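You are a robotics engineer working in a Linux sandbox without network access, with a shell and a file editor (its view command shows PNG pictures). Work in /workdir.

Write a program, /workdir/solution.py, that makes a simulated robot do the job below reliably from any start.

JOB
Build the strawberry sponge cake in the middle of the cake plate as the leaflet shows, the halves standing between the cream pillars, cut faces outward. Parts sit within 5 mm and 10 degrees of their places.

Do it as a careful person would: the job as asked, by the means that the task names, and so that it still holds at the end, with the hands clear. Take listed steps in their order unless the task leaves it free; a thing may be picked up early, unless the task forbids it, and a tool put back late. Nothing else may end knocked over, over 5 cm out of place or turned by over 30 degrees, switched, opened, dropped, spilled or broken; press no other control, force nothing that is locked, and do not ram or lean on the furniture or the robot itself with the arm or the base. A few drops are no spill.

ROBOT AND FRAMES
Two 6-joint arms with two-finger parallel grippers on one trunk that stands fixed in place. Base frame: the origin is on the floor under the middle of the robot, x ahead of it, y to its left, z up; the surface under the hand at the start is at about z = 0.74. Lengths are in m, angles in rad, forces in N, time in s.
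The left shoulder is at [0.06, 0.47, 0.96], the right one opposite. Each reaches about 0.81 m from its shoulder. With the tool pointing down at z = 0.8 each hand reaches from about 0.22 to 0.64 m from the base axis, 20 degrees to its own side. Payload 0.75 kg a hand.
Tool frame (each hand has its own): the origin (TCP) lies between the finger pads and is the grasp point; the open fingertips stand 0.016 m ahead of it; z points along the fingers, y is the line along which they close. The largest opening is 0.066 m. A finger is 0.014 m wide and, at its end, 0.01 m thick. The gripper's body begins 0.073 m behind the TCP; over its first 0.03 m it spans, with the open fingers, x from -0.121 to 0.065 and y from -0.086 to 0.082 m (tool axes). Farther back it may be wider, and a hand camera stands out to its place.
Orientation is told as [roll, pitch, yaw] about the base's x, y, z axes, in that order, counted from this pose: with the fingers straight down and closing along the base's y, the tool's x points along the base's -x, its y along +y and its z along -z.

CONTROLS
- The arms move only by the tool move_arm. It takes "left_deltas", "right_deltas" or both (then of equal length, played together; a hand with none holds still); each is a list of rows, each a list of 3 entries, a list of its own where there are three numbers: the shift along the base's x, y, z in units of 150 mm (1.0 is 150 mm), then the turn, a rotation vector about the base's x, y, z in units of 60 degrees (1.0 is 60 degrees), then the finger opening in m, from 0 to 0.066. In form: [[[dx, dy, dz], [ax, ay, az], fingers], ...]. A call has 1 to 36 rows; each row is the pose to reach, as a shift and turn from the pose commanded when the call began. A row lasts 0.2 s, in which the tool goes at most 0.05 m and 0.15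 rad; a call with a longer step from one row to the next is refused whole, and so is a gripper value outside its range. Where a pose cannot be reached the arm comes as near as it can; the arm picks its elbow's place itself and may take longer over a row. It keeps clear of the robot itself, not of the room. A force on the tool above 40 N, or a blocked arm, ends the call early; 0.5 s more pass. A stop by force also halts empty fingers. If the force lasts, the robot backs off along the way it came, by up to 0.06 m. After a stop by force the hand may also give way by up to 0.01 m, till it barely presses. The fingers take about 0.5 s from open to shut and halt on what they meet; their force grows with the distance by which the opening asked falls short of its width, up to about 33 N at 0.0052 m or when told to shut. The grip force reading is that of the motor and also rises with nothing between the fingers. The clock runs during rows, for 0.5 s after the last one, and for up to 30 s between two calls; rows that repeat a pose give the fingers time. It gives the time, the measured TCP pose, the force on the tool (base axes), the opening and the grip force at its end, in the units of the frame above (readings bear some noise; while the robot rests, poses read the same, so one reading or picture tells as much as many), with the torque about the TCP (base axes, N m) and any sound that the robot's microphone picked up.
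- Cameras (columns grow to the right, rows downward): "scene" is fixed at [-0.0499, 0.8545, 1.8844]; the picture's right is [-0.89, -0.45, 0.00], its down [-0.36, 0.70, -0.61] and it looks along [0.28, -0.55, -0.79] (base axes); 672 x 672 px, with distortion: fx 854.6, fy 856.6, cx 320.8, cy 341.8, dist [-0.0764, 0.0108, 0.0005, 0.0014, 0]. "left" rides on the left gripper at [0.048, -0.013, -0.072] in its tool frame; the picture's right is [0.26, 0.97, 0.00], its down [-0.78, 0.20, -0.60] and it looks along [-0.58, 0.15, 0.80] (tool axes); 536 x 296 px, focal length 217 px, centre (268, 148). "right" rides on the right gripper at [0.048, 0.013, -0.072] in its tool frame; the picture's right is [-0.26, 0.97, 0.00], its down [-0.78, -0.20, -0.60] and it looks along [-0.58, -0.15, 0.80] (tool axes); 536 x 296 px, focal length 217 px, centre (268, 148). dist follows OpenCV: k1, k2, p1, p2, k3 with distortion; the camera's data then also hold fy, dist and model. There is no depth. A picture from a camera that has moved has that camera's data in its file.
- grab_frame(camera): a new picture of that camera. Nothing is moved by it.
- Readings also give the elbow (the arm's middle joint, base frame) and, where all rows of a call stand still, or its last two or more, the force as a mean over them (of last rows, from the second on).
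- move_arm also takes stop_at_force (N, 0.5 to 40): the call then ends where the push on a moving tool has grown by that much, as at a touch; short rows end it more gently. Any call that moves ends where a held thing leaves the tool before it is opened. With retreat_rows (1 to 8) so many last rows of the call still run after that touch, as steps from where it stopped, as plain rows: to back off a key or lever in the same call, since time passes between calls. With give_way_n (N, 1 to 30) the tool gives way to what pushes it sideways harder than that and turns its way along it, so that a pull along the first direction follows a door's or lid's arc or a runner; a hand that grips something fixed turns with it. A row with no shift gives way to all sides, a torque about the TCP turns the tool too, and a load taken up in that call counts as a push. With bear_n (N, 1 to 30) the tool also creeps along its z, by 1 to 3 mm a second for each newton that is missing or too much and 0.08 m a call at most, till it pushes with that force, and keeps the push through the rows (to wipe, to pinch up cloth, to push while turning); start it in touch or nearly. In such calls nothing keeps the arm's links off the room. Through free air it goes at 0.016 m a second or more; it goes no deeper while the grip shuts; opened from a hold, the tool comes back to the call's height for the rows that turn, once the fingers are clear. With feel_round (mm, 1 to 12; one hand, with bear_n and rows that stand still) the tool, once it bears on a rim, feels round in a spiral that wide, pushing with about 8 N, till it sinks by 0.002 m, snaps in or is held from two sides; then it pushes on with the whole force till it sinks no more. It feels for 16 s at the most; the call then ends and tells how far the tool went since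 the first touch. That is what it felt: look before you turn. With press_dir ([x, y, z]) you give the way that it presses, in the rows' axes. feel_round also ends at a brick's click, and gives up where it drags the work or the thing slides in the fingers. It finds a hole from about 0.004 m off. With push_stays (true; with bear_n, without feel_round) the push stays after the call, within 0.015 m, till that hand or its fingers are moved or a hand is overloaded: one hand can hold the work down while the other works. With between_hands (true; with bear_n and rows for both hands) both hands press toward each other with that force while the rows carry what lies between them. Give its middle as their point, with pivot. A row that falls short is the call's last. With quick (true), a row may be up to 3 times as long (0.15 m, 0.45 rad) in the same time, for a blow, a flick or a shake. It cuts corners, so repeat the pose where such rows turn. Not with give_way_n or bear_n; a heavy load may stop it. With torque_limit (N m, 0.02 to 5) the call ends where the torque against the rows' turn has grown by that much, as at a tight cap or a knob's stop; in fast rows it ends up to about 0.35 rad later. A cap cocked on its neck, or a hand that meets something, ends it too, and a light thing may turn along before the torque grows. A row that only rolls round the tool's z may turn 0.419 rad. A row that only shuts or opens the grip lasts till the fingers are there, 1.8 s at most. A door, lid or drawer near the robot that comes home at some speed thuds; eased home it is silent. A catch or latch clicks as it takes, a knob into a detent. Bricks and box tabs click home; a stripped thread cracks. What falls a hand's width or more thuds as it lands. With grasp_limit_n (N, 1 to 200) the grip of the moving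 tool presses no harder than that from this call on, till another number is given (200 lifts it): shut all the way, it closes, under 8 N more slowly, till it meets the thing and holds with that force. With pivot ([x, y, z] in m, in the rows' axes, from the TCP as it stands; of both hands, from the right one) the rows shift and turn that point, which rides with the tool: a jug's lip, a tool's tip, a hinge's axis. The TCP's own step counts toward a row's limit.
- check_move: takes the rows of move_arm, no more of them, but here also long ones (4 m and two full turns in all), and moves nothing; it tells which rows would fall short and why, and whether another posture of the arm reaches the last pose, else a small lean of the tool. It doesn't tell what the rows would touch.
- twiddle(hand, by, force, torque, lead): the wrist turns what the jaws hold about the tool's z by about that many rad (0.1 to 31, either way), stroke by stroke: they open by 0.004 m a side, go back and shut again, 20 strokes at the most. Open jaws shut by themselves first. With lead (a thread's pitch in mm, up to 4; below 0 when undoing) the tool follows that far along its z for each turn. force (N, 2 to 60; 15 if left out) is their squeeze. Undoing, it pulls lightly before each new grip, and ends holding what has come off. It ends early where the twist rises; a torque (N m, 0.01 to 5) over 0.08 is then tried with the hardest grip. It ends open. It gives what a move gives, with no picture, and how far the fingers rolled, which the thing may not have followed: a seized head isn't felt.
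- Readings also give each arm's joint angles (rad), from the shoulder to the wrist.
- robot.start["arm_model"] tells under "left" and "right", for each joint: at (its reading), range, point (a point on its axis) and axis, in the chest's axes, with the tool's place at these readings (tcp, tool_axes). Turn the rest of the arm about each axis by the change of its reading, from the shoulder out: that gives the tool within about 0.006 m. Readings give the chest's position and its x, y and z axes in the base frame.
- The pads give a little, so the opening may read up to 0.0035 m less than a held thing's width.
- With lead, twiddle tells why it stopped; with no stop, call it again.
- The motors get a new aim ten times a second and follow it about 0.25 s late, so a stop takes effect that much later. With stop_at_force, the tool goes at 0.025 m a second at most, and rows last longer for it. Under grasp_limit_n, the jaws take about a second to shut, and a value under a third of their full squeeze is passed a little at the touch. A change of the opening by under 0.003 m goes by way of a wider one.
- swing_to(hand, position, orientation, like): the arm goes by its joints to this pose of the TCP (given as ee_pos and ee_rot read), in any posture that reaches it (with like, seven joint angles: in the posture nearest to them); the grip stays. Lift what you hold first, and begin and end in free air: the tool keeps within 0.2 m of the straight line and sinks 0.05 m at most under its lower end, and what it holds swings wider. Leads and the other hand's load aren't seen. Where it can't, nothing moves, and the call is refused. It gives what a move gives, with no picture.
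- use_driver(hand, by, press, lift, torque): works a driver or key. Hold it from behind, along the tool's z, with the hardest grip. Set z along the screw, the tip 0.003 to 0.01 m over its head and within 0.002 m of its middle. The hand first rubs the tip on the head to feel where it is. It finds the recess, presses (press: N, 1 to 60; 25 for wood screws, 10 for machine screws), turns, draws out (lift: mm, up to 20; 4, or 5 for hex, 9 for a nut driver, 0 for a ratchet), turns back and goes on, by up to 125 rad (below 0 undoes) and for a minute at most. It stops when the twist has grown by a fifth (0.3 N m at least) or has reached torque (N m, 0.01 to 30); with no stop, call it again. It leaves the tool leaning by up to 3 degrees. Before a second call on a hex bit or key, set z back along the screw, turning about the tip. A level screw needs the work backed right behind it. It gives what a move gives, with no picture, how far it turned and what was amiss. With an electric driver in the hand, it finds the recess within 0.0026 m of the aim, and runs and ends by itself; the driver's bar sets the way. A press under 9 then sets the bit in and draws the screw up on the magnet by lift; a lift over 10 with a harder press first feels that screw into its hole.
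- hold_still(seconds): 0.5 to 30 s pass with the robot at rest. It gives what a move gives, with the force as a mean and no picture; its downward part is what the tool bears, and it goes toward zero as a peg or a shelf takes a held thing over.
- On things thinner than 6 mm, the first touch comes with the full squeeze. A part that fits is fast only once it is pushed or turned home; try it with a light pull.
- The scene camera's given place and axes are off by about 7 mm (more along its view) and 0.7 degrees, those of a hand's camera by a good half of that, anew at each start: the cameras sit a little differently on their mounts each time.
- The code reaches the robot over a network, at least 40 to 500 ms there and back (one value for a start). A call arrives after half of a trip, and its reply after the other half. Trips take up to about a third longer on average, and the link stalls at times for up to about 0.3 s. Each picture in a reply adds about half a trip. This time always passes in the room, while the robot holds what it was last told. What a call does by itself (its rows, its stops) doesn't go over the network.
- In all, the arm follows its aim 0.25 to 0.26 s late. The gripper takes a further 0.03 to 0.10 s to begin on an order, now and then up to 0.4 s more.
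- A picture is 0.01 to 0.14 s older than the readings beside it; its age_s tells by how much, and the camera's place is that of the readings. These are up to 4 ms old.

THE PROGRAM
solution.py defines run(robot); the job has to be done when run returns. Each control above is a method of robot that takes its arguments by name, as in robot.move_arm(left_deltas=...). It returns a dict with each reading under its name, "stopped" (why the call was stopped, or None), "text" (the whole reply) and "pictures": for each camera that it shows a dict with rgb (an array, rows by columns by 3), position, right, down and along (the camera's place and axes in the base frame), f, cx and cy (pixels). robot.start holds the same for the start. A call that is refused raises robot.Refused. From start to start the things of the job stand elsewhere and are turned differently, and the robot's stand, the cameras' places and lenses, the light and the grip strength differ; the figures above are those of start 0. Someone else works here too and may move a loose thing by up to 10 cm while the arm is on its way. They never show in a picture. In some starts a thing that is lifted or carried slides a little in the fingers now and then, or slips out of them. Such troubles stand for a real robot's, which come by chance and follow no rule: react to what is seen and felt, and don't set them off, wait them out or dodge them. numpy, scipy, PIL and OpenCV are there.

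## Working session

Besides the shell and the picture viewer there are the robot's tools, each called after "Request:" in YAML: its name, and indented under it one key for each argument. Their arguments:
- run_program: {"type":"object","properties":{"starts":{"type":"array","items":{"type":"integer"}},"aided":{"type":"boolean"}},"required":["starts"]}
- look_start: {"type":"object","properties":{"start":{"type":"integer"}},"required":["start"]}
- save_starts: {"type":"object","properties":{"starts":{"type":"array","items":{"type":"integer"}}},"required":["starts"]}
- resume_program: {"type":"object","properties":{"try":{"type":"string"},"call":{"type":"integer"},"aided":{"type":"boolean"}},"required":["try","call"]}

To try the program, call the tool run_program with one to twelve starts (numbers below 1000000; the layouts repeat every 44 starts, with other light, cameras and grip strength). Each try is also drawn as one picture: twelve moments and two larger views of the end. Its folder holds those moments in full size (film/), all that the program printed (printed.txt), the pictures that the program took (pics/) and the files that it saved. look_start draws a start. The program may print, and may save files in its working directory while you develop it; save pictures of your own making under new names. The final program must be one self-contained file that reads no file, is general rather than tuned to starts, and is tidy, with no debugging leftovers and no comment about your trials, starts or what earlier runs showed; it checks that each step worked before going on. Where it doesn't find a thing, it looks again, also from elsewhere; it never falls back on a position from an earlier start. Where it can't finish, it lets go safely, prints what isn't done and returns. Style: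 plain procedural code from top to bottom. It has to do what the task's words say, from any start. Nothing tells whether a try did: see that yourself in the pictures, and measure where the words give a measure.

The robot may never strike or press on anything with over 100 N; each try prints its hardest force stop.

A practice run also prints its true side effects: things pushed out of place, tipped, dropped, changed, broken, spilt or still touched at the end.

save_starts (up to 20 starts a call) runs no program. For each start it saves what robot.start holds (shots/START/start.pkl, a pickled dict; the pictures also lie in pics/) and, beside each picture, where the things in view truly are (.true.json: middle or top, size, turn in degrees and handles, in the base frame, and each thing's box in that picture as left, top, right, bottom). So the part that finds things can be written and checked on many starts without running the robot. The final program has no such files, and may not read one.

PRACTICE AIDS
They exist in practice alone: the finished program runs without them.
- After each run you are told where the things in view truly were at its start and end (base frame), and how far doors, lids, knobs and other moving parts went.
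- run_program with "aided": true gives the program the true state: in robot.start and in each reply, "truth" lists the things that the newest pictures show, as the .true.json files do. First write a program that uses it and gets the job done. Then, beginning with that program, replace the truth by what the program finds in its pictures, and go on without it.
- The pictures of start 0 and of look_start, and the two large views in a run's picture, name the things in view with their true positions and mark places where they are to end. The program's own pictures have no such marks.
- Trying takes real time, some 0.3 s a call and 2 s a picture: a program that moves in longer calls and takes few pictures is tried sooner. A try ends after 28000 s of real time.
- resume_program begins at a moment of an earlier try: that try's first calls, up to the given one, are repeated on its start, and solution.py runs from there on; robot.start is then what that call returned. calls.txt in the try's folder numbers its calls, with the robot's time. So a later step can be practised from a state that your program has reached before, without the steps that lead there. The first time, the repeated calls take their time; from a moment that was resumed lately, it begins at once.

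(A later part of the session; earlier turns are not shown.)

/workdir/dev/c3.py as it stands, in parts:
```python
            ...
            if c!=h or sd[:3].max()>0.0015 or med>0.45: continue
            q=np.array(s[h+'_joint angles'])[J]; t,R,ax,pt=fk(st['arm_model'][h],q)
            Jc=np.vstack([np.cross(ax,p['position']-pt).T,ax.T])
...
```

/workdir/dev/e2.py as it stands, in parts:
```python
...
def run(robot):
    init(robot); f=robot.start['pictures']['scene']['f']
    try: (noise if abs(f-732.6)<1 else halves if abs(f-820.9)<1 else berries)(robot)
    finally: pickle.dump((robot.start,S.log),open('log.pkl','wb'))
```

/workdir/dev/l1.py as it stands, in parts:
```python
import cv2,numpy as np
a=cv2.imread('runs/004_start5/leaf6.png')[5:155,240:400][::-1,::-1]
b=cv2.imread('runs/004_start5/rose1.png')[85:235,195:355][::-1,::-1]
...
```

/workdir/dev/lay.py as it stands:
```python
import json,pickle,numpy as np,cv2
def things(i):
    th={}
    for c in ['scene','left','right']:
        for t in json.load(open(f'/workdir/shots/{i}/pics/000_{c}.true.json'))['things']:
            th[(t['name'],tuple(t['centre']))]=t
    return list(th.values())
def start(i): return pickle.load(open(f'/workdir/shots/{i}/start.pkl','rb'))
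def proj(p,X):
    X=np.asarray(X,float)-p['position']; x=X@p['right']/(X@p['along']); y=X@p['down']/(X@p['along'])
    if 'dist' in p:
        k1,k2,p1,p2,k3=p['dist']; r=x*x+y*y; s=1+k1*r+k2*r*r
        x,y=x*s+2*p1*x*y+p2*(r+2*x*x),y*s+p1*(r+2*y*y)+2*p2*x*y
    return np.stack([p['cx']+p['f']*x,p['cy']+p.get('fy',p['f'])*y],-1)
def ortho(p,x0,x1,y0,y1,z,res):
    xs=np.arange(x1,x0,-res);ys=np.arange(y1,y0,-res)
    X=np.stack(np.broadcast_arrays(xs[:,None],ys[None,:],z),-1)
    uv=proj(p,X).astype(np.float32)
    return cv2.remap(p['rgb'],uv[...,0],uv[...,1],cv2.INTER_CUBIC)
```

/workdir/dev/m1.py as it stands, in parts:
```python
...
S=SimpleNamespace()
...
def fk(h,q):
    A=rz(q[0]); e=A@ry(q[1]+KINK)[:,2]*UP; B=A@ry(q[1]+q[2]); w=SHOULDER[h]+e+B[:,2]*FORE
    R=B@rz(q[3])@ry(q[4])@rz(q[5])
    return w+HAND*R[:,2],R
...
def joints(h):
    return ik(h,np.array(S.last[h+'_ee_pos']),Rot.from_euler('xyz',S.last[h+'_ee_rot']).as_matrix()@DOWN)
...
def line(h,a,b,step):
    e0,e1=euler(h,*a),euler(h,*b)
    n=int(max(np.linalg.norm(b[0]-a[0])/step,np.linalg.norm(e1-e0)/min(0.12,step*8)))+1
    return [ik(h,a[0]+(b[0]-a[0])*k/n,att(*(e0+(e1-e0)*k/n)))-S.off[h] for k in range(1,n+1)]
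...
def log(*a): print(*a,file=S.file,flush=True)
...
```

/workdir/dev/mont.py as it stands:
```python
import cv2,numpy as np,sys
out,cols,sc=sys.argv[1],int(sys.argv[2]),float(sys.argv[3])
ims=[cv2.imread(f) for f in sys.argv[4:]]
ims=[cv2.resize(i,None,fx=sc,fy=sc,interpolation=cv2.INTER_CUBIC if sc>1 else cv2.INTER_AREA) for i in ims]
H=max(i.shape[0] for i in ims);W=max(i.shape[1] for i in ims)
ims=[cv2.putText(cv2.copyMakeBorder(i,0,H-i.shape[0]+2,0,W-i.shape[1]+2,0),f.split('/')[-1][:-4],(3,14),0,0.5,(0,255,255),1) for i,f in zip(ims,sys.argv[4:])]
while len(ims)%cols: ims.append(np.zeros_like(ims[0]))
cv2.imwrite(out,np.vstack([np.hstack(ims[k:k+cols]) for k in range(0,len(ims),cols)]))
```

```bash
cd /workdir && python - <<'E'
import sys,pickle,glob
sys.path.insert(0,'dev')
from lay import *
from scipy.spatial.transform import Rotation as Rot
np.set_printoptions(precision=4,suppress=True,linewidth=170)
for i in (0,1,2,7,12):
    s=start(i)
    for h in ('left','right'):
        p=s['pictures'][h]; R=Rot.from_euler('xyz',s[h+'_ee_rot']).as_matrix()@np.diag([-1,1,-1.])
        print(i,h,p['f'],p['cx'],p['cy'],p['rgb'].shape,R.T@(p['position']-np.array(s[h+'_ee_pos'])),R.T@p['right'],R.T@p['along'], s['chest position'] if 'chest position' in s else '')
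print(s.keys(), p.keys(), repr(p['position']), p['right'].tolist())
print(s['arm_model']['left'])
E
python dev/mont.py view/a.png 7 0.4 $(for i in 1 3 6 8 10 12 14 16 18 20 23 25 28 31; do echo shots/$i/pics/000_scene.png; done)
```

```text
0 left 216.9 268.0 148.0 (296, 536, 3) [ 0.0482 -0.0122 -0.0732] [0.257  0.9665 0.0011] [-0.577   0.1525  0.8024] [-0.0001, -0.0, 0.9601]
0 right 216.9 268.0 148.0 (296, 536, 3) [ 0.0483  0.013  -0.0727] [-0.2539  0.9672  0.0025] [-0.5774 -0.1537  0.8019] [-0.0001, -0.0, 0.9601]
1 left 216.9 268.0 148.0 (296, 536, 3) [ 0.0488 -0.0121 -0.0731] [ 0.2545  0.9671 -0.0001] [-0.5763  0.1517  0.803 ] [0.0001, -0.0, 0.9601]
1 right 216.9 268.0 148.0 (296, 536, 3) [ 0.0483  0.0132 -0.0725] [-0.2554  0.9668  0.0001] [-0.5764 -0.1525  0.8028] [0.0001, -0.0, 0.9601]
2 left 216.9 268.0 148.0 (296, 536, 3) [ 0.0478 -0.0123 -0.0735] [ 0.2553  0.9668 -0.0001] [-0.5768  0.1523  0.8027] [0.0001, -0.0001, 0.9602]
2 right 216.9 268.0 148.0 (296, 536, 3) [ 0.0479  0.013  -0.0724] [-0.2571  0.9664  0.0005] [-0.5774 -0.154   0.8019] [0.0001, -0.0001, 0.9602]
7 left 216.9 268.0 148.0 (296, 536, 3) [ 0.0492 -0.013  -0.0732] [ 0.2554  0.9669 -0.0002] [-0.578   0.1527  0.8016] [0.0, 0.0, 0.9601]
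7 right 216.9 268.0 148.0 (296, 536, 3) [ 0.0486  0.0129 -0.0722] [-0.2564  0.9666 -0.0014] [-0.5785 -0.1523  0.8014] [0.0, 0.0, 0.9601]
12 left 216.9 268.0 148.0 (296, 536, 3) [ 0.0491 -0.0132 -0.0733] [ 0.2563  0.9667 -0.0003] [-0.5774  0.1533  0.802 ] [0.0001, 0.0002, 0.9602]
12 right 216.9 268.0 148.0 (296, 536, 3) [ 0.0487  0.0128 -0.0724] [-0.2554  0.9668 -0.0005] [-0.5767 -0.1519  0.8027] [0.0001, 0.0002, 0.9602]
dict_keys(['stopped', 'text', 'clock', 'left_ee_pos', 'left_ee_rot', 'left_contact_force', 'left_ft_torque', 'left_gripper_width', 'left_grip_force', 'left_joint angles', 'left_elbow', 'right_ee_pos', 'right_ee_rot', 'right_contact_force', 'right_ft_torque', 'right_gripper_width', 'right_grip_force', 'right_joint angles', 'right_elbow', 'chest position', 'chest axes', 'pictures', 'arm_model']) dict_keys(['position', 'right', 'down', 'along', 'f', 'cx', 'cy', 'age_s', 'rgb']) array([ 0.232 , -0.0535,  1.1419]) [0.2524, 0.9675, -0.0124]
{'at': [0.60196, 0.23073, 0.0, 1.49645, 0.00279, 1.4296, 0.5976], 'range': [[-3.05433, 3.05433], [-1.81514, 1.22173], [0.0, 0.0], [0.03491, 3.10669], [-3.05433, 3.05433], [-1.8326, 2.19911], [-3.05433, 3.05433]], 'point': [[0.06, 0.47, -0.048], [0.06, 0.47, 0.0], [0.06, 0.47, 0.0], [0.1643, 0.3983, 0.2784], [0.3272, 0.2864, 0.2473], [0.4086, 0.2305, 0.2317], [0.4071, 0.2312, 0.127]], 'axis': [[0.0, 0.0, -1.0], [0.5663, 0.8242, 0.0], [0.0, 0.0, 0.0], [0.5663, 0.8242, 0.0], [-0.8141, 0.5594, 0.1557], [0.5659, 0.8244, -0.0027], [0.014, -0.0064, 0.9999]], 'slides': [False, False, False, False, False, False, False], 'tcp': [0.4058, 0.2318, 0.032], 'tool_axes': [[-0.9999, 0.0032, 0.0133], [0.0033, 1.0, 0.0063], [-0.0132, 0.0064, -0.9999]]}
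```

View /workdir/view/a.png

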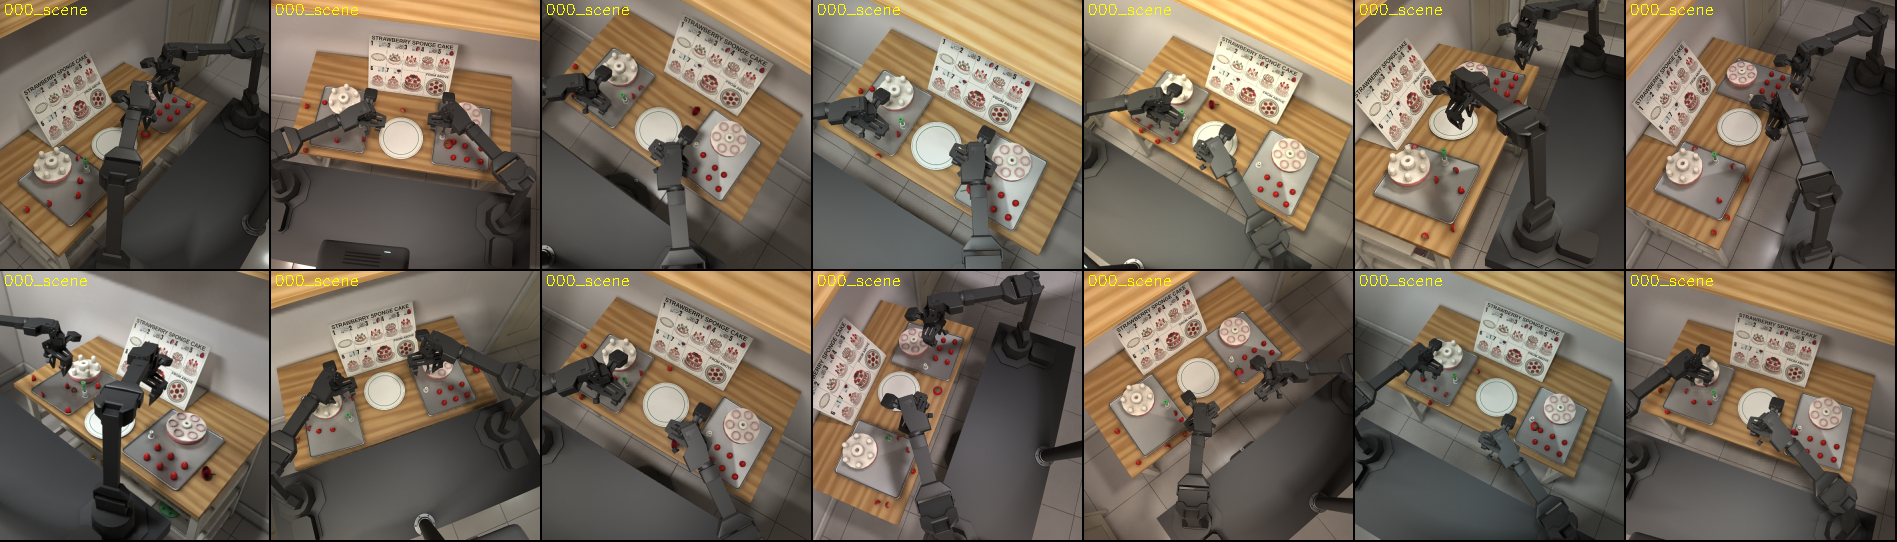

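```bash
cd /workdir && cat > /tmp/t.py <<'E'
exec(open('dev/m1.py').read())
np.set_printoptions(precision=2)
for run in ('006_start5','006_start49','006_start93'):
  st,L=pickle.load(open(f'runs/{run}/log.pkl','rb'))
  for h in ('left','right'):
    A=[];B=[];C=[];D=[]
    for c,n,r in L:
        if c!=h: continue
        S.last=s=r['state']; p=r['pictures'][c]; qe=joints(h); j=np.array(s[h+'_joint angles'])[[0,1,3,4,5,6]]
        if j[4]<0.1: continue
        A.append(qe);B.append(j)
        Rc=np.array([p['right'],p['down'],p['along']]).T
        for q,o in ((qe,C),(j*np.sign(qe*j+1e-12)*0+j*np.array([-1,1,1,-1,1,-1]),D)):
            t,R=fk(h,q); o.append(np.r_[R.T@(p['position']-t),(R.T@Rc)[:,0],(R.T@Rc)[:,2]])
    A=np.array(A);B=np.array(B)
    print(run,h,[round(np.polyfit(B[:,k],A[:,k],1)[0],3) for k in range(6)],np.array([np.polyfit(B[:,k],A[:,k],1)[1] for k in range(6)])*1e3)
    print('  ee   ',np.mean(C,0)*1e3,np.std(C,0)*1e3); print('  joint',np.mean(D,0)*1e3,np.std(D,0)*1e3)
E
python /tmp/t.py
```

```text
006_start5 left [np.float64(-0.998), np.float64(0.998), np.float64(0.999), np.float64(-1.001), np.float64(1.0), np.float64(-1.0)] [-1.53 -0.69  3.95 -0.18 -0.82 -0.85]
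  ee    [  47.62  -13.15  -73.15  255.72  966.74   -0.01 -576.24  152.43  802.94] [0.32 0.37 0.23 0.94 0.25 1.11 0.8  1.02 0.59]
  joint [  47.81  -13.19  -73.41  256.61  966.51    0.33 -576.78  152.85  802.47] [0.4  0.34 0.34 1.01 0.27 1.09 0.94 1.02 0.65]
006_start5 right [np.float64(1.0), np.float64(0.999), np.float64(0.999), np.float64(1.0), np.float64(1.0), np.float64(1.0)] [ 0.05 -1.27  3.81 -0.08 -0.66  0.85]
  ee    [  48.48   12.78  -72.53 -256.27  966.6    -0.87 -577.03 -152.26  802.42] [0.21 0.25 0.18 0.8  0.21 0.89 0.94 0.79 0.69]
  joint [212.73 310.5  -40.48 145.75  -2.9   12.5  -60.99  92.76 767.35] [272.98 300.1   68.2  675.33 688.54 220.05 410.92 433.71 204.74]
006_start49 left [np.float64(-1.002), np.float64(1.0), np.float64(1.001), np.float64(-1.004), np.float64(0.999), np.float64(-1.0)] [ 1.61 -1.25  1.05 -0.02  0.56 -0.89]
  ee    [  48.06  -12.17  -73.13  256.68  966.5    -0.14 -577.43  153.46  801.88] [0.3  0.22 0.17 0.69 0.2  0.98 0.55 0.78 0.38]
  joint [  48.21  -12.37  -73.35  257.35  966.32    0.18 -577.85  153.74  801.53] [0.41 0.2  0.32 0.84 0.23 0.98 0.69 0.76 0.43]
006_start49 right [np.float64(1.001), np.float64(0.999), np.float64(1.0), np.float64(1.001), np.float64(1.0), np.float64(1.0)] [-0.44 -1.45  3.01 -0.07 -1.1   0.97]
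  ee    [  48.27   12.61  -72.54 -255.35  966.85    0.35 -577.12 -152.72  802.25] [0.23 0.19 0.19 0.57 0.16 0.95 0.67 0.93 0.52]
  joint [212.41 310.91 -40.18 144.86  -2.78  14.83 -62.45  91.38 766.64] [272.82 300.32  68.26 674.5  689.11 221.3  411.6  434.32 204.83]
006_start93 left [np.float64(-0.999), np.float64(1.0), np.float64(0.998), np.float64(-1.003), np.float64(1.0), np.float64(-1.0)] [-0.54 -1.41  4.43  0.06 -1.28 -1.  ]
  ee    [  47.66  -13.09  -73.16  254.91  966.96   -1.08 -577.78  153.22  801.68] [0.34 0.29 0.3  1.62 0.43 1.05 1.03 1.51 0.69]
  joint [  47.88  -13.17  -73.3   255.84  966.72   -0.98 -578.27  153.86  801.2 ] [0.44 0.3  0.46 1.47 0.39 1.04 1.13 1.3  0.76]
006_start93 right [np.float64(1.001), np.float64(0.999), np.float64(0.999), np.float64(1.0), np.float64(1.0), np.float64(1.0)] [-0.39 -1.53  4.09  0.04 -0.57  0.73]
  ee    [  48.49   12.78  -72.57 -256.9   966.43    0.61 -577.5  -154.02  801.74] [0.22 0.22 0.13 1.05 0.29 1.25 1.15 1.04 0.73]
  joint [212.67 310.94 -40.58 144.78  -2.57  14.01 -62.04  92.63 766.22] [273.34 300.67  68.29 675.2  688.76 220.34 412.16 434.79 203.91]
```

```bash
mkdir -p /workdir/src && cd /workdir && cat > src/10_head.py <<'E'
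"""Builds the strawberry sponge cake of the leaflet with two arms and their hand cameras."""
from types import SimpleNamespace as Record

import cv2
import numpy as np
from scipy.ndimage import gaussian_filter1d, map_coordinates
from scipy.optimize import least_squares
from scipy.spatial.transform import Rotation

UP = np.array([0.0, 0.0, 1.0])
SIXTH = np.pi / 3

# The robot. Joints: waist, shoulder, elbow, forearm roll, wrist pitch, wrist roll.
HANDS = ("left", "right")
SIDE = {"left": 1, "right": -1}
SHOULDER = {hand: np.array([0.06, 0.47 * SIDE[hand], 0.96]) for hand in HANDS}
UPPER_ARM, FOREARM, WRIST, KINK = np.hypot(0.3, 0.06), 0.3, 0.1997, np.arctan2(0.06, 0.3)
REACH = 0.592
JOINT_LOW = np.array([-2.6, -1.2, 0.5, -2.6, 0.25, -2.95])
JOINT_HIGH = np.array([2.6, 1.2, 2.7, 2.6, 2.12, 2.95])
FINGERS_DOWN = np.diag([-1.0, 1.0, -1.0])
WIDEST = 0.066

world = Record()


class Unfinished(Exception):
    """A step of the job cannot be done."""


# ---------------------------------------------------------------- kinematics

def turn(axis, angle):
    """Rotation matrices about axis 0, 1 or 2."""
    angle = np.asarray(angle, float)
    i, j = (axis + 1) % 3, (axis + 2) % 3
    R = np.zeros(angle.shape + (3, 3))
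    R[..., axis, axis] = 1
    R[..., i, i] = R[..., j, j] = np.cos(angle)
    R[..., j, i] = np.sin(angle)
    R[..., i, j] = -np.sin(angle)
    return R


def attitude(heading, tilt, roll=0.0):
    """Tool axes: the fingers lean by tilt from straight down toward the heading."""
    return turn(2, heading) @ turn(1, -np.asarray(tilt)) @ turn(0, roll) @ FINGERS_DOWN


def wrap(angle, period=2 * np.pi):
    return (angle + period / 2) % period - period / 2


def length(v):
    return np.linalg.norm(v, axis=-1)


def unit(v):
    return v / np.maximum(length(v), 1e-12)[..., None]


def outward(angle):
    angle = np.asarray(angle, float)
    return np.stack([np.cos(angle), np.sin(angle), 0 * angle], -1)


def bearing(v):
    return np.arctan2(v[..., 1], v[..., 0])


def forward(hand, q):
    """TCP and tool axes at the joint angles q."""
    waist = turn(2, q[..., 0])
    upper = waist @ turn(1, q[..., 1] + KINK)
    fore = waist @ turn(1, q[..., 1] + q[..., 2])
    R = fore @ turn(2, q[..., 3]) @ turn(1, q[..., 4]) @ turn(2, q[..., 5])
    return SHOULDER[hand] + UPPER_ARM * upper[..., 2] + FOREARM * fore[..., 2] + WRIST * R[..., 2], R


def inverse(hand, p, R):
    """Joint angles for a tool pose, elbow up; beyond reach the arm points there, stretched."""
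    wrist = p - WRIST * R[..., 2] - SHOULDER[hand]
    bend = np.arccos(np.clip((length(wrist) ** 2 - UPPER_ARM ** 2 - FOREARM ** 2) / (2 * UPPER_ARM * FOREARM), -1, 1))
    waist, elbow = bearing(wrist), bend + KINK
    shoulder = (np.arctan2(length(wrist[..., :2]), wrist[..., 2]) - KINK
                - np.arctan2(FOREARM * np.sin(bend), UPPER_ARM + FOREARM * np.cos(bend)))
    M = np.swapaxes(turn(2, waist) @ turn(1, shoulder + elbow), -1, -2) @ R
    return np.stack([waist, shoulder, elbow, np.arctan2(M[..., 1, 2], M[..., 0, 2]),
                     np.arccos(np.clip(M[..., 2, 2], -1, 1)), np.arctan2(M[..., 2, 1], -M[..., 2, 0])], -1)


def reachable(hand, p, R):
    q = inverse(hand, p, R)
    return ((length(p - WRIST * R[..., 2] - SHOULDER[hand]) < REACH)
            & (q > JOINT_LOW).all(-1) & (q < JOINT_HIGH).all(-1))


def read_joints(hand, reply):
    R = Rotation.from_euler("xyz", reply[hand + "_ee_rot"]).as_matrix() @ FINGERS_DOWN
    return inverse(hand, np.array(reply[hand + "_ee_pos"]), R)


E
cat > dev/geo.py <<'E'
import sys,pickle; sys.path.insert(0,'dev')
exec(open('src/10_head.py').read())
np.set_printoptions(precision=2,suppress=True,linewidth=170)
def mk(c,r):
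    p=r['pictures'][c]; L=np.log(p['rgb'].astype(np.float32)+12)
    return Record(hand=c,q=read_joints(c,r['state']),position=p['position'],axes=np.array([p['right'],p['down'],p['along']]).T,rgb=p['rgb'],red=L[...,0]-L[...,1]+0.6*(L[...,2]-L[...,1]),dark=-L[...,0],opening=r['state'][c+'_gripper_width'],truth=r.get('truth'))
def camera(v,e):
    p0,R0=forward(v.hand,v.q); p,R=forward(v.hand,v.q+e[:6])
    return p+R@(R0.T@(v.position-p0)+e[6:9]), R@Rotation.from_rotvec(e[9:]).as_matrix()@R0.T@v.axes
def project(cam,X):
    Y=(X-cam[0])@cam[1]; return Y[...,:2]/np.maximum(Y[...,2:],1e-3)*216.9+[268,148]
def oldcal(run):
    D=pickle.load(open(f'dev/cal_{run}.pkl','rb')); out={}
    for h in HANDS:
        V=[(Record(hand=h,q=read_joints(h,s),position=p['position'],axes=np.array([p['right'],p['down'],p['along']]).T),x,sd) for c,s,p,x,sd,med in D if c==h and sd[:3].max()<0.0015 and med<0.45]
        def res(e):
            o=[]
            for v,x,sd in V:
                p,R=camera(v,e); o.append((np.r_[p-v.position,Rotation.from_matrix(R@v.axes.T).as_rotvec()]-x)/(sd+np.array([3e-4]*3+[1e-3]*3)))
            return np.r_[np.ravel(o),e/np.array([.05]*6+[.004]*3+[.007]*3)]
        out[h]=least_squares(res,np.zeros(12),loss='soft_l1').x
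    return out
if __name__=='__main__':
    C={s:oldcal(f'006_start{s}') for s in (5,49,93)}
    pickle.dump(C,open('dev/cal0.pkl','wb'))
    for s in C:
        for h in HANDS: print(s,h,np.degrees(C[s][h][:6]),C[s][h][6:9]*1e3,np.degrees(C[s][h][9:]))
E
python dev/geo.py
```

```text
5 left [-0.54  0.4   0.62  1.85 -0.91  1.79] [-1.6   3.04  0.78] [0.25 0.48 0.01]
5 right [ 0.1   0.07  0.35 -0.11 -0.79  1.03] [-3.6  -0.73  1.54] [-0.02  0.13  0.02]
49 left [-0.44  0.6   0.23  1.65 -0.71  2.41] [-2.17 -4.87  1.02] [-0.    0.21  0.07]
49 right [-0.03 -0.04  0.51  0.12 -0.89  1.7 ] [-1.22 -1.09 -2.72] [-0.23  0.49  0.04]
93 left [-0.34  0.13  0.62  1.4  -0.51  2.46] [-4.97 -3.75  0.1 ] [-0.3  -0.07  0.07]
93 right [-0.03  0.08  0.38  0.15 -0.82  1.39] [-1.83  0.91 -0.9 ] [-0.11  0.7   0.01]
```

```bash
cd /workdir && cat > dev/rect.py <<'E'
exec(open('dev/geo.py').read().split("if __name__")[0])
C=pickle.load(open('dev/cal0.pkl','rb'))
def views(run):
    s=int(run.split('start')[1]); L=pickle.load(open(f'runs/{run}/log.pkl','rb')); L=L[1] if isinstance(L,tuple) else L
    o={}
    for k,(c,n,r) in enumerate(L):
        if c=='scene': continue
        v=mk(c,r); v.cam=camera(v,C[s][c]); v.tool=forward(c,v.q+C[s][c][:6]); v.state=r['state']; v.cal=C[s]; o[n or k]=v
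    return o
def plane(v,o,a,b,ra,rb,res,name='',step=0.01):
    A=np.arange(ra[0],ra[1],res); B=np.arange(rb[1],rb[0],-res)
    u=project(v.cam,np.array(o)+A[None,:,None]*a+B[:,None,None]*b).astype(np.float32)
    im=cv2.remap(v.rgb,u[...,0],u[...,1],cv2.INTER_CUBIC)[:,:,::-1].copy(); im=(255*(im/255.)**0.7).astype(np.uint8); g=im.copy()
    for k in range(int(np.ceil(ra[0]/step)),int(ra[1]/step)+1):
        x=int((k*step-ra[0])/res); cv2.line(g,(x,0),(x,len(B)),(255,255,0)); cv2.putText(im,str(round(k*step*1e3)),(x+1,len(B)-3),0,0.33,(255,0,0))
    for k in range(int(np.ceil(rb[0]/step)),int(rb[1]/step)+1):
        y=int((rb[1]-k*step)/res); cv2.line(g,(0,y),(len(A),y),(255,255,0)); cv2.putText(im,str(round(k*step*1e3)),(1,y-2),0,0.33,(255,0,0))
    return cv2.putText(cv2.addWeighted(im,0.75,g,0.25,0),name,(30,12),0,0.45,(0,255,255))
def side(v,c,w,z0,z1,res,name=''):
    d=np.array([c[0],c[1],(z0+z1)/2])-v.cam[0]; a=unit(np.cross(d,UP))
    return plane(v,[c[0],c[1],0],a,UP,(-w,w),(z0,z1),res,f'{name} el {np.degrees(np.arcsin(-unit(d)[2])):.0f} d {length(d):.2f}')
def sheet(ims,cols,path='view/a.png'):
    H=max(i.shape[0] for i in ims);W=max(i.shape[1] for i in ims)
    ims=[cv2.copyMakeBorder(i,0,H-i.shape[0]+2,0,W-i.shape[1]+2,0) for i in ims]
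    while len(ims)%cols: ims.append(np.zeros_like(ims[0]))
    cv2.imwrite(path,np.vstack([np.hstack(ims[k:k+cols]) for k in range(0,len(ims),cols)]))
E
cat > /tmp/t.py <<'E'
exec(open('dev/rect.py').read())
A=views('011_start5');B=views('011_start49');D=views('011_start93');G=views('009_start5')
ims=[side(A['half1'],(.384,.216),.04,.735,.835,.0002,'pick'),side(A['half3'],(.384,.216),.04,.735,.835,.0002,'pick'),side(D['b10'],(.332,-.224),.04,.735,.835,.0002,'berry'),side(A['half3'],(.345,.242),.04,.735,.835,.0002,'half')]
for n in ('g1','g3'):
    v=G[n]; q=read_joints('left',v.state); p,R=forward('left',q+v.cal['left'][:6]); d=R.T@(v.cam[0]-p); print(n,d,v.state['left_gripper_width'])
    a=R[:,0] if abs(d[1])>abs(d[0]) else R[:,1]
    ims.append(plane(v,p,a,-R[:,2],(-.14,.1),(-.03,.25),.00056,n,0.02))
ims+=[side(A['rose2'],(.485,.315),.1,.73,.85,.0005,'pil'),side(D['b10'],(.368,.016),.12,.73,.85,.0006,'nest')]
sheet(ims,4)
E
python /tmp/t.py
```

```text
g1 [ 0.01 -0.22 -0.04] 0.0658
g3 [ 0.21  0.01 -0.04] 0.0
```

View /workdir/view/a.png

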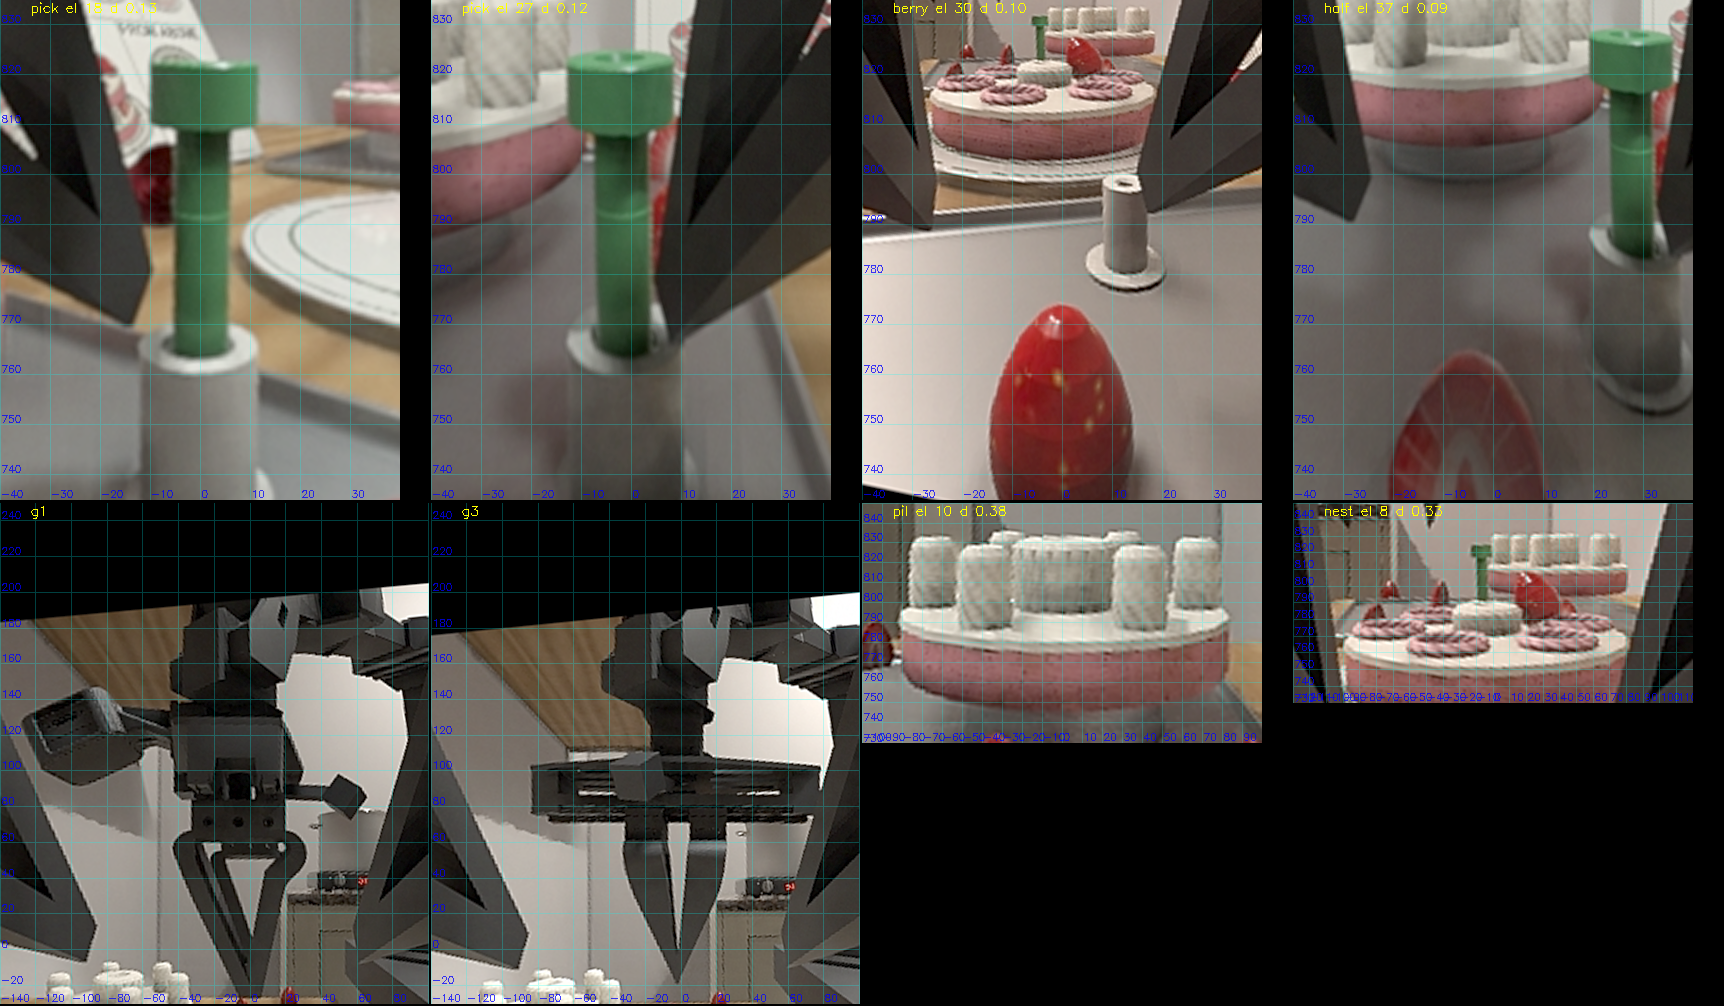

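```bash
cd /workdir && cat > dev/bundle.py <<'E'
exec(open('dev/rect.py').read())
def circle(c,r,z,n):
    o=outward(np.arange(n)*2*np.pi/n); return np.array([c[0],c[1],z])+r*o,o
def fmask(V,h):
    m=np.percentile([v.rgb.max(2) for k,v in V.items() if v.hand==h and not isinstance(k,str)],80,axis=0)
    return cv2.dilate((m<75).astype(np.uint8),np.ones((7,7),np.uint8))>0
def edges(v,cam,X,o,chan,kind,reach,mask):
    u=project(cam,X); t=unit(project(cam,X+1e-4*np.cross(UP,o))-u); n=t[:,::-1]*[1,-1]
    if kind=='step': n*=np.sign(((project(cam,X+1e-4*UP)-u)*n).sum(1))[:,None]
    s=np.arange(-reach-4,reach+4.01,0.25); P=u[:,None]+n[:,None]*s[:,None]
    f=map_coordinates(chan,[P[...,1],P[...,0]],order=1)
    g=gaussian_filter1d(f,3,axis=1)
    if kind=='line': r=g-np.maximum(np.roll(g,12,1),np.roll(g,-12,1))
    elif kind=='band': r=gaussian_filter1d(f,8,axis=1)-gaussian_filter1d(f,24,axis=1)
    else: r=np.roll(g,3,1)-np.roll(g,-3,1)
    r=r[:,16:-16]; k=r.argmax(1); U=u+n*s[16:-16][k][:,None]
    ok=(r.max(1)>0.04)&(k>0)&(k<r.shape[1]-1)&(U>4).all(1)&(U<[531,291]).all(1)
    ok[ok]=~mask[U[ok,1].astype(int),U[ok,0].astype(int)]
    return ok,U,n
names='r1 r2 px py nx ny nyaw nr nrr nz br bz0 bz1 sx sy'.split()
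g0=np.array([.0867,.1055,.367,.014,.465,-.261,np.pi/6,.0555,.0177,.807,.08,.774,.799,.485,.315])
def model(g):
    r1,r2,px,py,nx,ny,nyaw,nr,nrr,nz,br,bz0,bz1,sx,sy=g
    N=[circle(np.array([nx,ny,0])+nr*outward(nyaw+k*SIXTH),nrr,nz,16) for k in range(6)]
    F=[(*circle((px,py),r1,.75,72),'dark','line',1),(*circle((px,py),r2,.75,72),'dark','line',1),(np.vstack([n[0] for n in N]),np.vstack([n[1] for n in N]),'red','band',1)]
    for c in ((nx,ny),(sx,sy)): F+=[(*circle(c,br,bz0,60),'red','step',-1),(*circle(c,br,bz1,60),'red','step',1)]
    return F
def pack(V):
    return V
out={}
for s in (5,49,93):
    V=views(f'006_start{s}'); M={h:fmask(V,h) for h in HANDS}
    L=[v for k,v in V.items() if not isinstance(k,str)]
    if s==5:
        W=views('004_start5'); L+=[W[k] for k in W if isinstance(k,str) and k[:3] in('pil','nes','pic')]; W=views('011_start5'); L+=[W[k] for k in W if k[:3] in('ros','pic','hal')]
    e=np.r_[C[s]['left'],C[s]['right']]; g=g0.copy(); x=np.r_[e,g]
    pri=np.r_[np.tile([.05]*6+[.004]*3+[.007]*3,2),[1,1,.0005,.0005,.0005,.0005,1,1,1,1,1,1,1,.0005,.0005]]
    for reach in (6,4,3,2,2):
        F=model(x[24:]); O=[]
        for v in L:
            k=HANDS.index(v.hand); cam=camera(v,x[12*k:12*k+12]); o=[]
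            for j,(X,w,ch,kind,sg) in enumerate(F):
                ok,U,n=edges(v,cam,X,w,getattr(v,ch)*sg,kind,reach,M[v.hand])
                if kind=='step': ok&=(unit(cam[0]-X)*w).sum(1)>0.35
                if j==1 and reach>3: ok[:]=False
                ok&=length(X-cam[0])<0.42
                o.append((ok,U,n))
            O.append([np.concatenate(a) for a in zip(*o)])
        def res(x,split=False):
            X=np.vstack([f[0] for f in model(x[24:])]); r=[]
            for v,(ok,U,n) in zip(L,O):
                k=HANDS.index(v.hand); r.append(((project(camera(v,x[12*k:12*k+12]),X[ok])-U[ok])*n[ok]).sum(1))
            return r if split else np.r_[np.concatenate(r),3*(x-np.r_[np.zeros(24),g0])/pri]
        sol=least_squares(res,x,loss='soft_l1',f_scale=reach/4,x_scale='jac',max_nfev=6); x=sol.x
    print(s,len(L),len(sol.fun),np.median(abs(sol.fun)),{k:round(float(a)*1e3,1) for k,a in zip(names,x[24:])})
    out[s]={'left':x[:12],'right':x[12:24]}
    for h in HANDS: print('  ',h,np.degrees(out[s][h][:6]),out[s][h][6:9]*1e3,np.degrees(out[s][h][9:]))
    print('  ',np.array([np.median(abs(r)) for r in res(x,True) if len(r)]).round(1))
pickle.dump(out,open('dev/cal1.pkl','wb'))
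E
time python dev/bundle.py
```

```text
Traceback (most recent call last):
  File "/workdir/dev/bundle.py", line 35, in <module>
    W=views('004_start5'); L+=[W[k] for k in W if isinstance(k,str) and k[:3] in('pil','nes','pic')]; W=views('011_start5'); L+=[W[k] for k in W if k[:3] in('ros','pic','hal')]
  File "<string>", line 8, in views
  File "<string>", line 6, in mk
KeyError: 'state'

real	0m2.351s
user	0m2.117s
sys	0m0.383s
```

```bash
cd /workdir && sed -i "s/W=views('004_start5'); L+=\[W\[k\] for k in W if isinstance(k,str) and k\[:3\] in('pil','nes','pic')\]; //" dev/bundle.py && time python dev/bundle.py
```

```text
5 90 6766 0.2565815837574902 {'r1': 86.9, 'r2': 103.7, 'px': 366.9, 'py': 14.8, 'nx': 465.9, 'ny': -260.4, 'nyaw': 521.3, 'nr': 57.9, 'nrr': 12.9, 'nz': 806.5, 'br': 78.9, 'bz0': 774.8, 'bz1': 795.5, 'sx': 485.0, 'sy': 316.0}
   left [-0.51  0.31 -0.12  1.88  0.    1.8 ] [-0.51  2.56  0.68] [0.19 0.35 0.01]
   right [ 0.29 -0.11  0.11 -0.34 -0.54  1.11] [-2.34 -1.24  0.04] [-0.07 -0.08  0.01]
   [0.3 0.5 0.5 0.5 0.3 0.5 0.3 0.3 0.3 0.3 0.3 0.6 0.3 0.3 0.3 0.3 0.4 0.3 0.2 0.4 0.5 0.4 0.4 0.4 0.3 0.3 0.3 0.5 0.5 0.3 0.4 0.5 0.5 0.3 0.3 0.3 0.3 0.5 0.2 0.3 0.3 0.3
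 0.4 0.4 0.3 0.3 0.5 0.5 0.3 0.3 0.2 0.3 0.2 0.2 0.2 0.3 0.2 0.2 0.2 0.5 0.2 0.5 0.2 0.2 0.2 0.3 0.2 0.3 0.2 0.2 0.  0.2 0.2 0.  0.2 0.2 0.3 0.2 0.5 0.5 0.3 0.2 0.3 0.3
 0.8 0.2 0.2 0.3 0.4]
49 76 6414 0.25447494613913024 {'r1': 86.9, 'r2': 103.6, 'px': 367.5, 'py': 14.5, 'nx': 466.3, 'ny': -260.7, 'nyaw': 521.9, 'nr': 57.2, 'nrr': 12.6, 'nz': 806.2, 'br': 79.2, 'bz0': 775.6, 'bz1': 796.2, 'sx': 485.0, 'sy': 315.0}
   left [-0.6   0.3  -0.15  1.89 -0.    2.2 ] [-1.26 -4.14  2.17] [-0.   -0.1   0.02]
   right [ 0.25 -0.08  0.06 -0.26 -0.47  1.96] [ 0.56 -1.41 -4.87] [-0.24  0.27  0.01]
   [0.3 0.7 0.5 0.7 0.4 0.3 0.3 0.3 0.3 0.3 0.3 0.6 0.4 0.3 0.3 0.3 0.3 0.3 0.4 0.4 0.5 0.3 0.3 0.3 0.3 0.3 0.4 0.4 0.4 0.3 0.4 0.3 0.3 0.3 0.3 0.3 0.3 0.5 0.3 0.3 0.4 0.4
 0.4 0.4 0.3 0.3 0.2 0.5 0.3 0.2 0.2 0.2 0.2 0.2 0.2 0.3 0.2 0.2 0.3 0.2 0.3 0.3 0.2 0.3 0.2 0.2 0.2 0.  0.2 0.  0.2 0.2 0.2 0.3 0.3 0.3]
93 76 6289 0.25510563750837845 {'r1': 86.9, 'r2': 103.7, 'px': 367.6, 'py': 14.3, 'nx': 466.4, 'ny': -260.9, 'nyaw': 520.2, 'nr': 56.8, 'nrr': 12.6, 'nz': 806.3, 'br': 79.4, 'bz0': 775.7, 'bz1': 796.3, 'sx': 485.0, 'sy': 315.0}
   left [-0.48  0.29 -0.13  1.84  0.    2.24] [-4.25 -3.3  -2.34] [-0.09 -0.13  0.02]
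   right [ 0.2   0.01 -0.   -0.26 -0.46  1.61] [ 0.54  0.41 -2.59] [-0.17  0.31  0.01]
   [0.3 0.7 0.6 0.5 0.3 0.3 0.3 0.3 0.3 0.3 0.3 0.7 0.2 0.2 0.2 0.2 0.3 0.3 0.3 0.4 0.4 0.3 0.3 0.3 0.3 0.3 0.4 0.5 0.4 0.2 0.4 0.4 0.3 0.3 0.2 0.3 0.2 0.4 0.2 0.3 0.5 0.4
 0.4 0.4 0.5 0.3 0.3 0.5 0.3 0.2 0.2 0.2 0.1 0.2 0.2 0.3 0.2 0.2 0.3 0.3 0.3 0.3 0.3 0.2 0.2 0.5 0.2 0.2 0.2 0.2 0.2 0.2 0.2 0.2 0.2 0.2]
real	1m8.349s
user	1m14.447s
sys	0m0.735s
```

```bash
cd /workdir && sed -i "s/np.pi\/6,.0555/0,.0555/; s/g0=np.array(\[.0867,.1055/g0=np.array([.0869,.1037/; s/.08,.774,.799/.0792,.775,.796/; s/for reach in (6,4,3,2,2)/for reach in (4,3,2)/; /res(x,True)/d; s/max_nfev=6/max_nfev=4/" dev/bundle.py && sed -i "s/cal0.pkl/cal1.pkl/" dev/rect.py && time python dev/bundle.py && cat > /tmp/t.py <<'E'
exec(open('dev/rect.py').read())
A=views('011_start5');B=views('011_start49');D=views('011_start93');G=views('009_start5')
ims=[side(A['half1'],(.384,.216),.04,.735,.835,.0002,'pick'),side(A['rose2'],(.485,.315),.1,.73,.85,.0005,'pil'),side(D['b10'],(.332,-.224),.04,.73,.80,.0002,'berry'),side(D['b10'],(.368,.016),.12,.73,.85,.0006,'nest')]
X,Y=np.eye(3)[:2]
ims+=[plane(B['sp0'],[.485,.315,.838],-Y,X,(-.09,.09),(-.09,.09),.00042,'pil top'),plane(D['sp0'],[.466,-.261,.807],-Y,X,(-.09,.09),(-.09,.09),.00042,'nest 807'),plane(A['pick0'],[.384,.216,.828],-Y,X,(-.02,.02),(-.02,.02),.0001,'pick top',.005)]
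ims+=[side(A['rose3'],(.532,.024),.045,.73,.81,.0002,'rose')]
sheet(ims,4)
E
python /tmp/t.py
```

```text
5 90 10234 0.23999390560564637 {'r1': 86.9, 'r2': 103.7, 'px': 366.9, 'py': 14.9, 'nx': 466.2, 'ny': -260.4, 'nyaw': -0.7, 'nr': 56.0, 'nrr': 17.8, 'nz': 806.3, 'br': 78.8, 'bz0': 774.6, 'bz1': 795.2, 'sx': 485.1, 'sy': 316.2}
   left [-0.51  0.33 -0.13  1.88  0.    1.77] [-0.68  2.64  0.55] [0.21 0.37 0.01]
   right [ 0.3  -0.07  0.05 -0.35 -0.51  1.09] [-2.46 -1.17 -0.1 ] [-0.06 -0.06  0.01]
49 76 9810 0.24083324324259198 {'r1': 86.9, 'r2': 103.6, 'px': 367.7, 'py': 14.6, 'nx': 466.9, 'ny': -260.7, 'nyaw': -0.8, 'nr': 56.0, 'nrr': 17.8, 'nz': 806.1, 'br': 79.1, 'bz0': 775.0, 'bz1': 795.7, 'sx': 485.0, 'sy': 315.1}
   left [-0.56  0.36 -0.2   1.87  0.01  2.16] [-1.75 -4.08  1.78] [ 0.03 -0.02  0.01]
   right [ 0.24 -0.02 -0.03 -0.27 -0.43  1.9 ] [ 0.3  -1.65 -5.05] [-0.28  0.31  0.01]
93 76 9729 0.23864183674841188 {'r1': 86.9, 'r2': 103.7, 'px': 367.5, 'py': 14.3, 'nx': 466.6, 'ny': -261.0, 'nyaw': -1.8, 'nr': 56.0, 'nrr': 17.8, 'nz': 806.3, 'br': 79.2, 'bz0': 775.2, 'bz1': 796.0, 'sx': 485.0, 'sy': 315.0}
   left [-0.46  0.29 -0.11  1.82 -0.01  2.21] [-4.47 -3.37 -2.52] [-0.08 -0.09  0.02]
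   right [ 0.25  0.05 -0.05 -0.29 -0.42  1.65] [-0.01  0.26 -3.12] [-0.2   0.43  0.  ]
real	0m34.367s
user	0m36.929s
sys	0m0.724s
```

View /workdir/view/a.png

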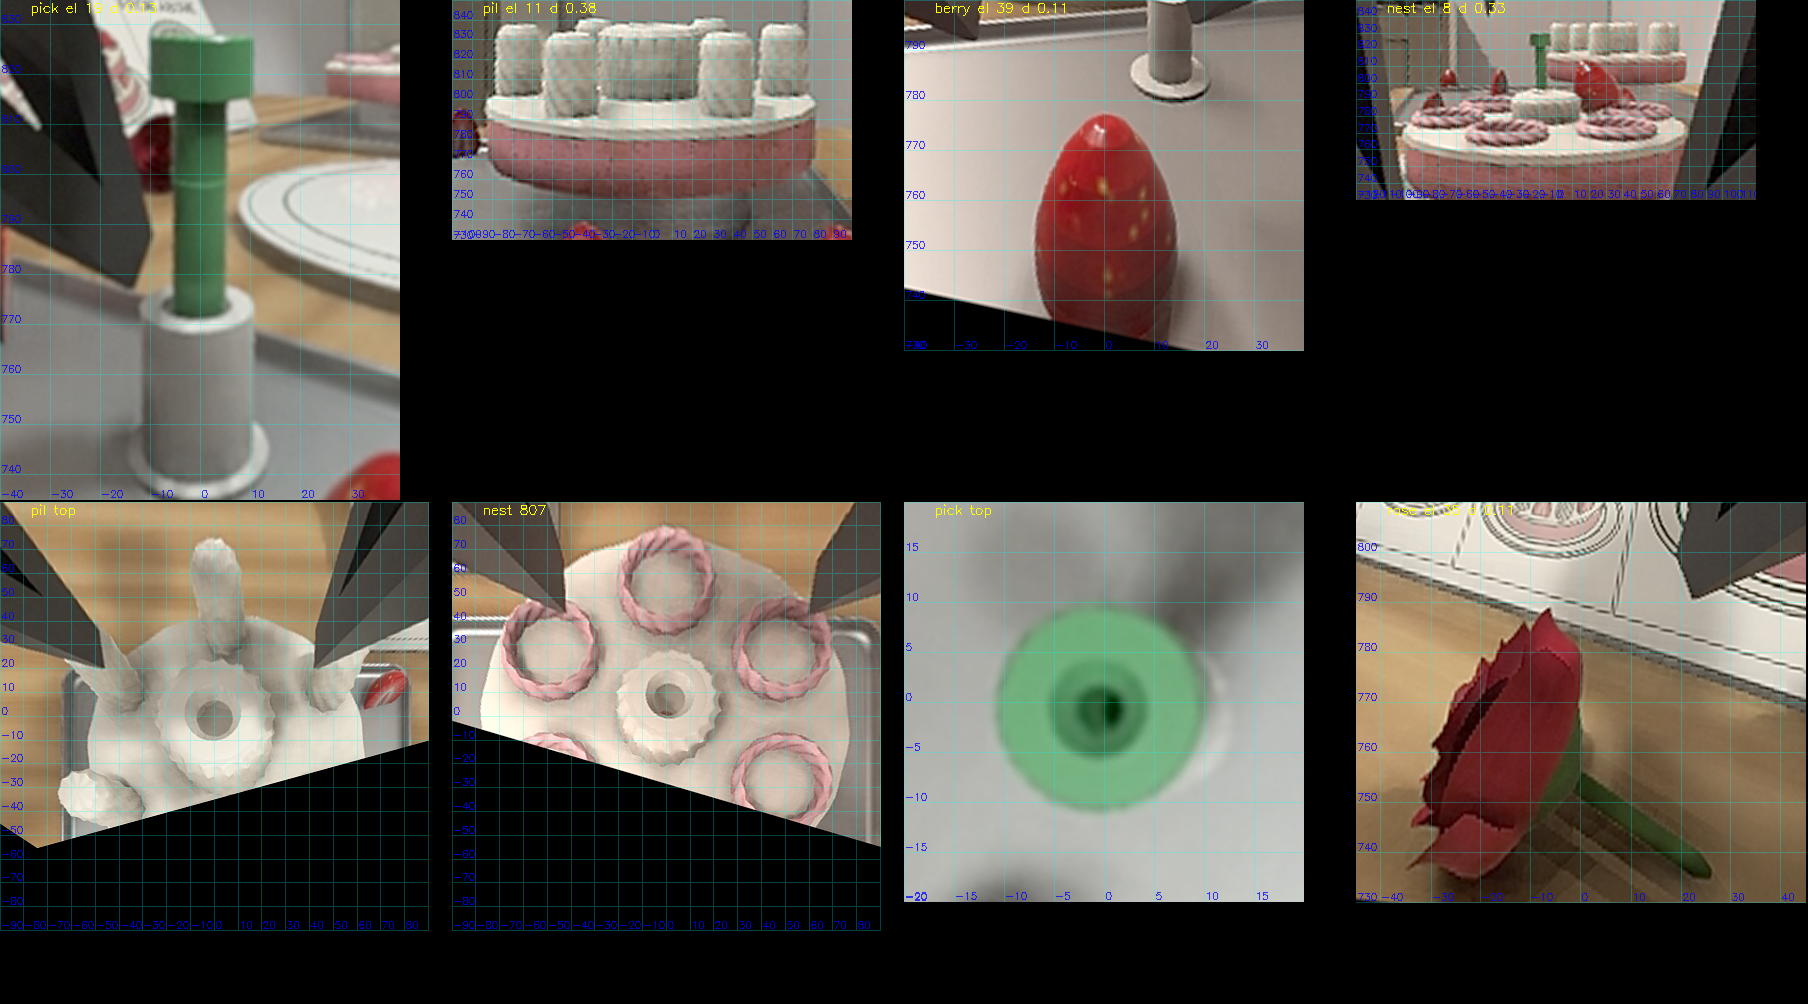

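```bash
cd /workdir && cat > /tmp/t.py <<'E'
exec(open('dev/rect.py').read())
A=views('011_start5')
L=pickle.load(open('runs/004_start5/log.pkl','rb')); L=L[1] if isinstance(L,tuple) else L
print(type(L[0]),len(L[0]),[type(a) for a in L[0]], L[0][-1].keys() if hasattr(L[0][-1],'keys') else '')
up=np.array([np.sin(.45),0,np.cos(.45)])
ims=[plane(A[k],[.5955,0.01,.74],-np.eye(3)[1],up,(-.01,.12),(0.01,0.14),.00017,k,1) for k in ('rose4','rose0','rose3')]
cv2.imwrite('/tmp/leaf.png',ims[0]); sheet(ims[:2],2)
E
python /tmp/t.py
```

```text
<class 'tuple'> 3 [<class 'str'>, <class 'str'>, <class 'dict'>] dict_keys(['stopped', 'text', 'taken', 'truth', 'pictures'])
```

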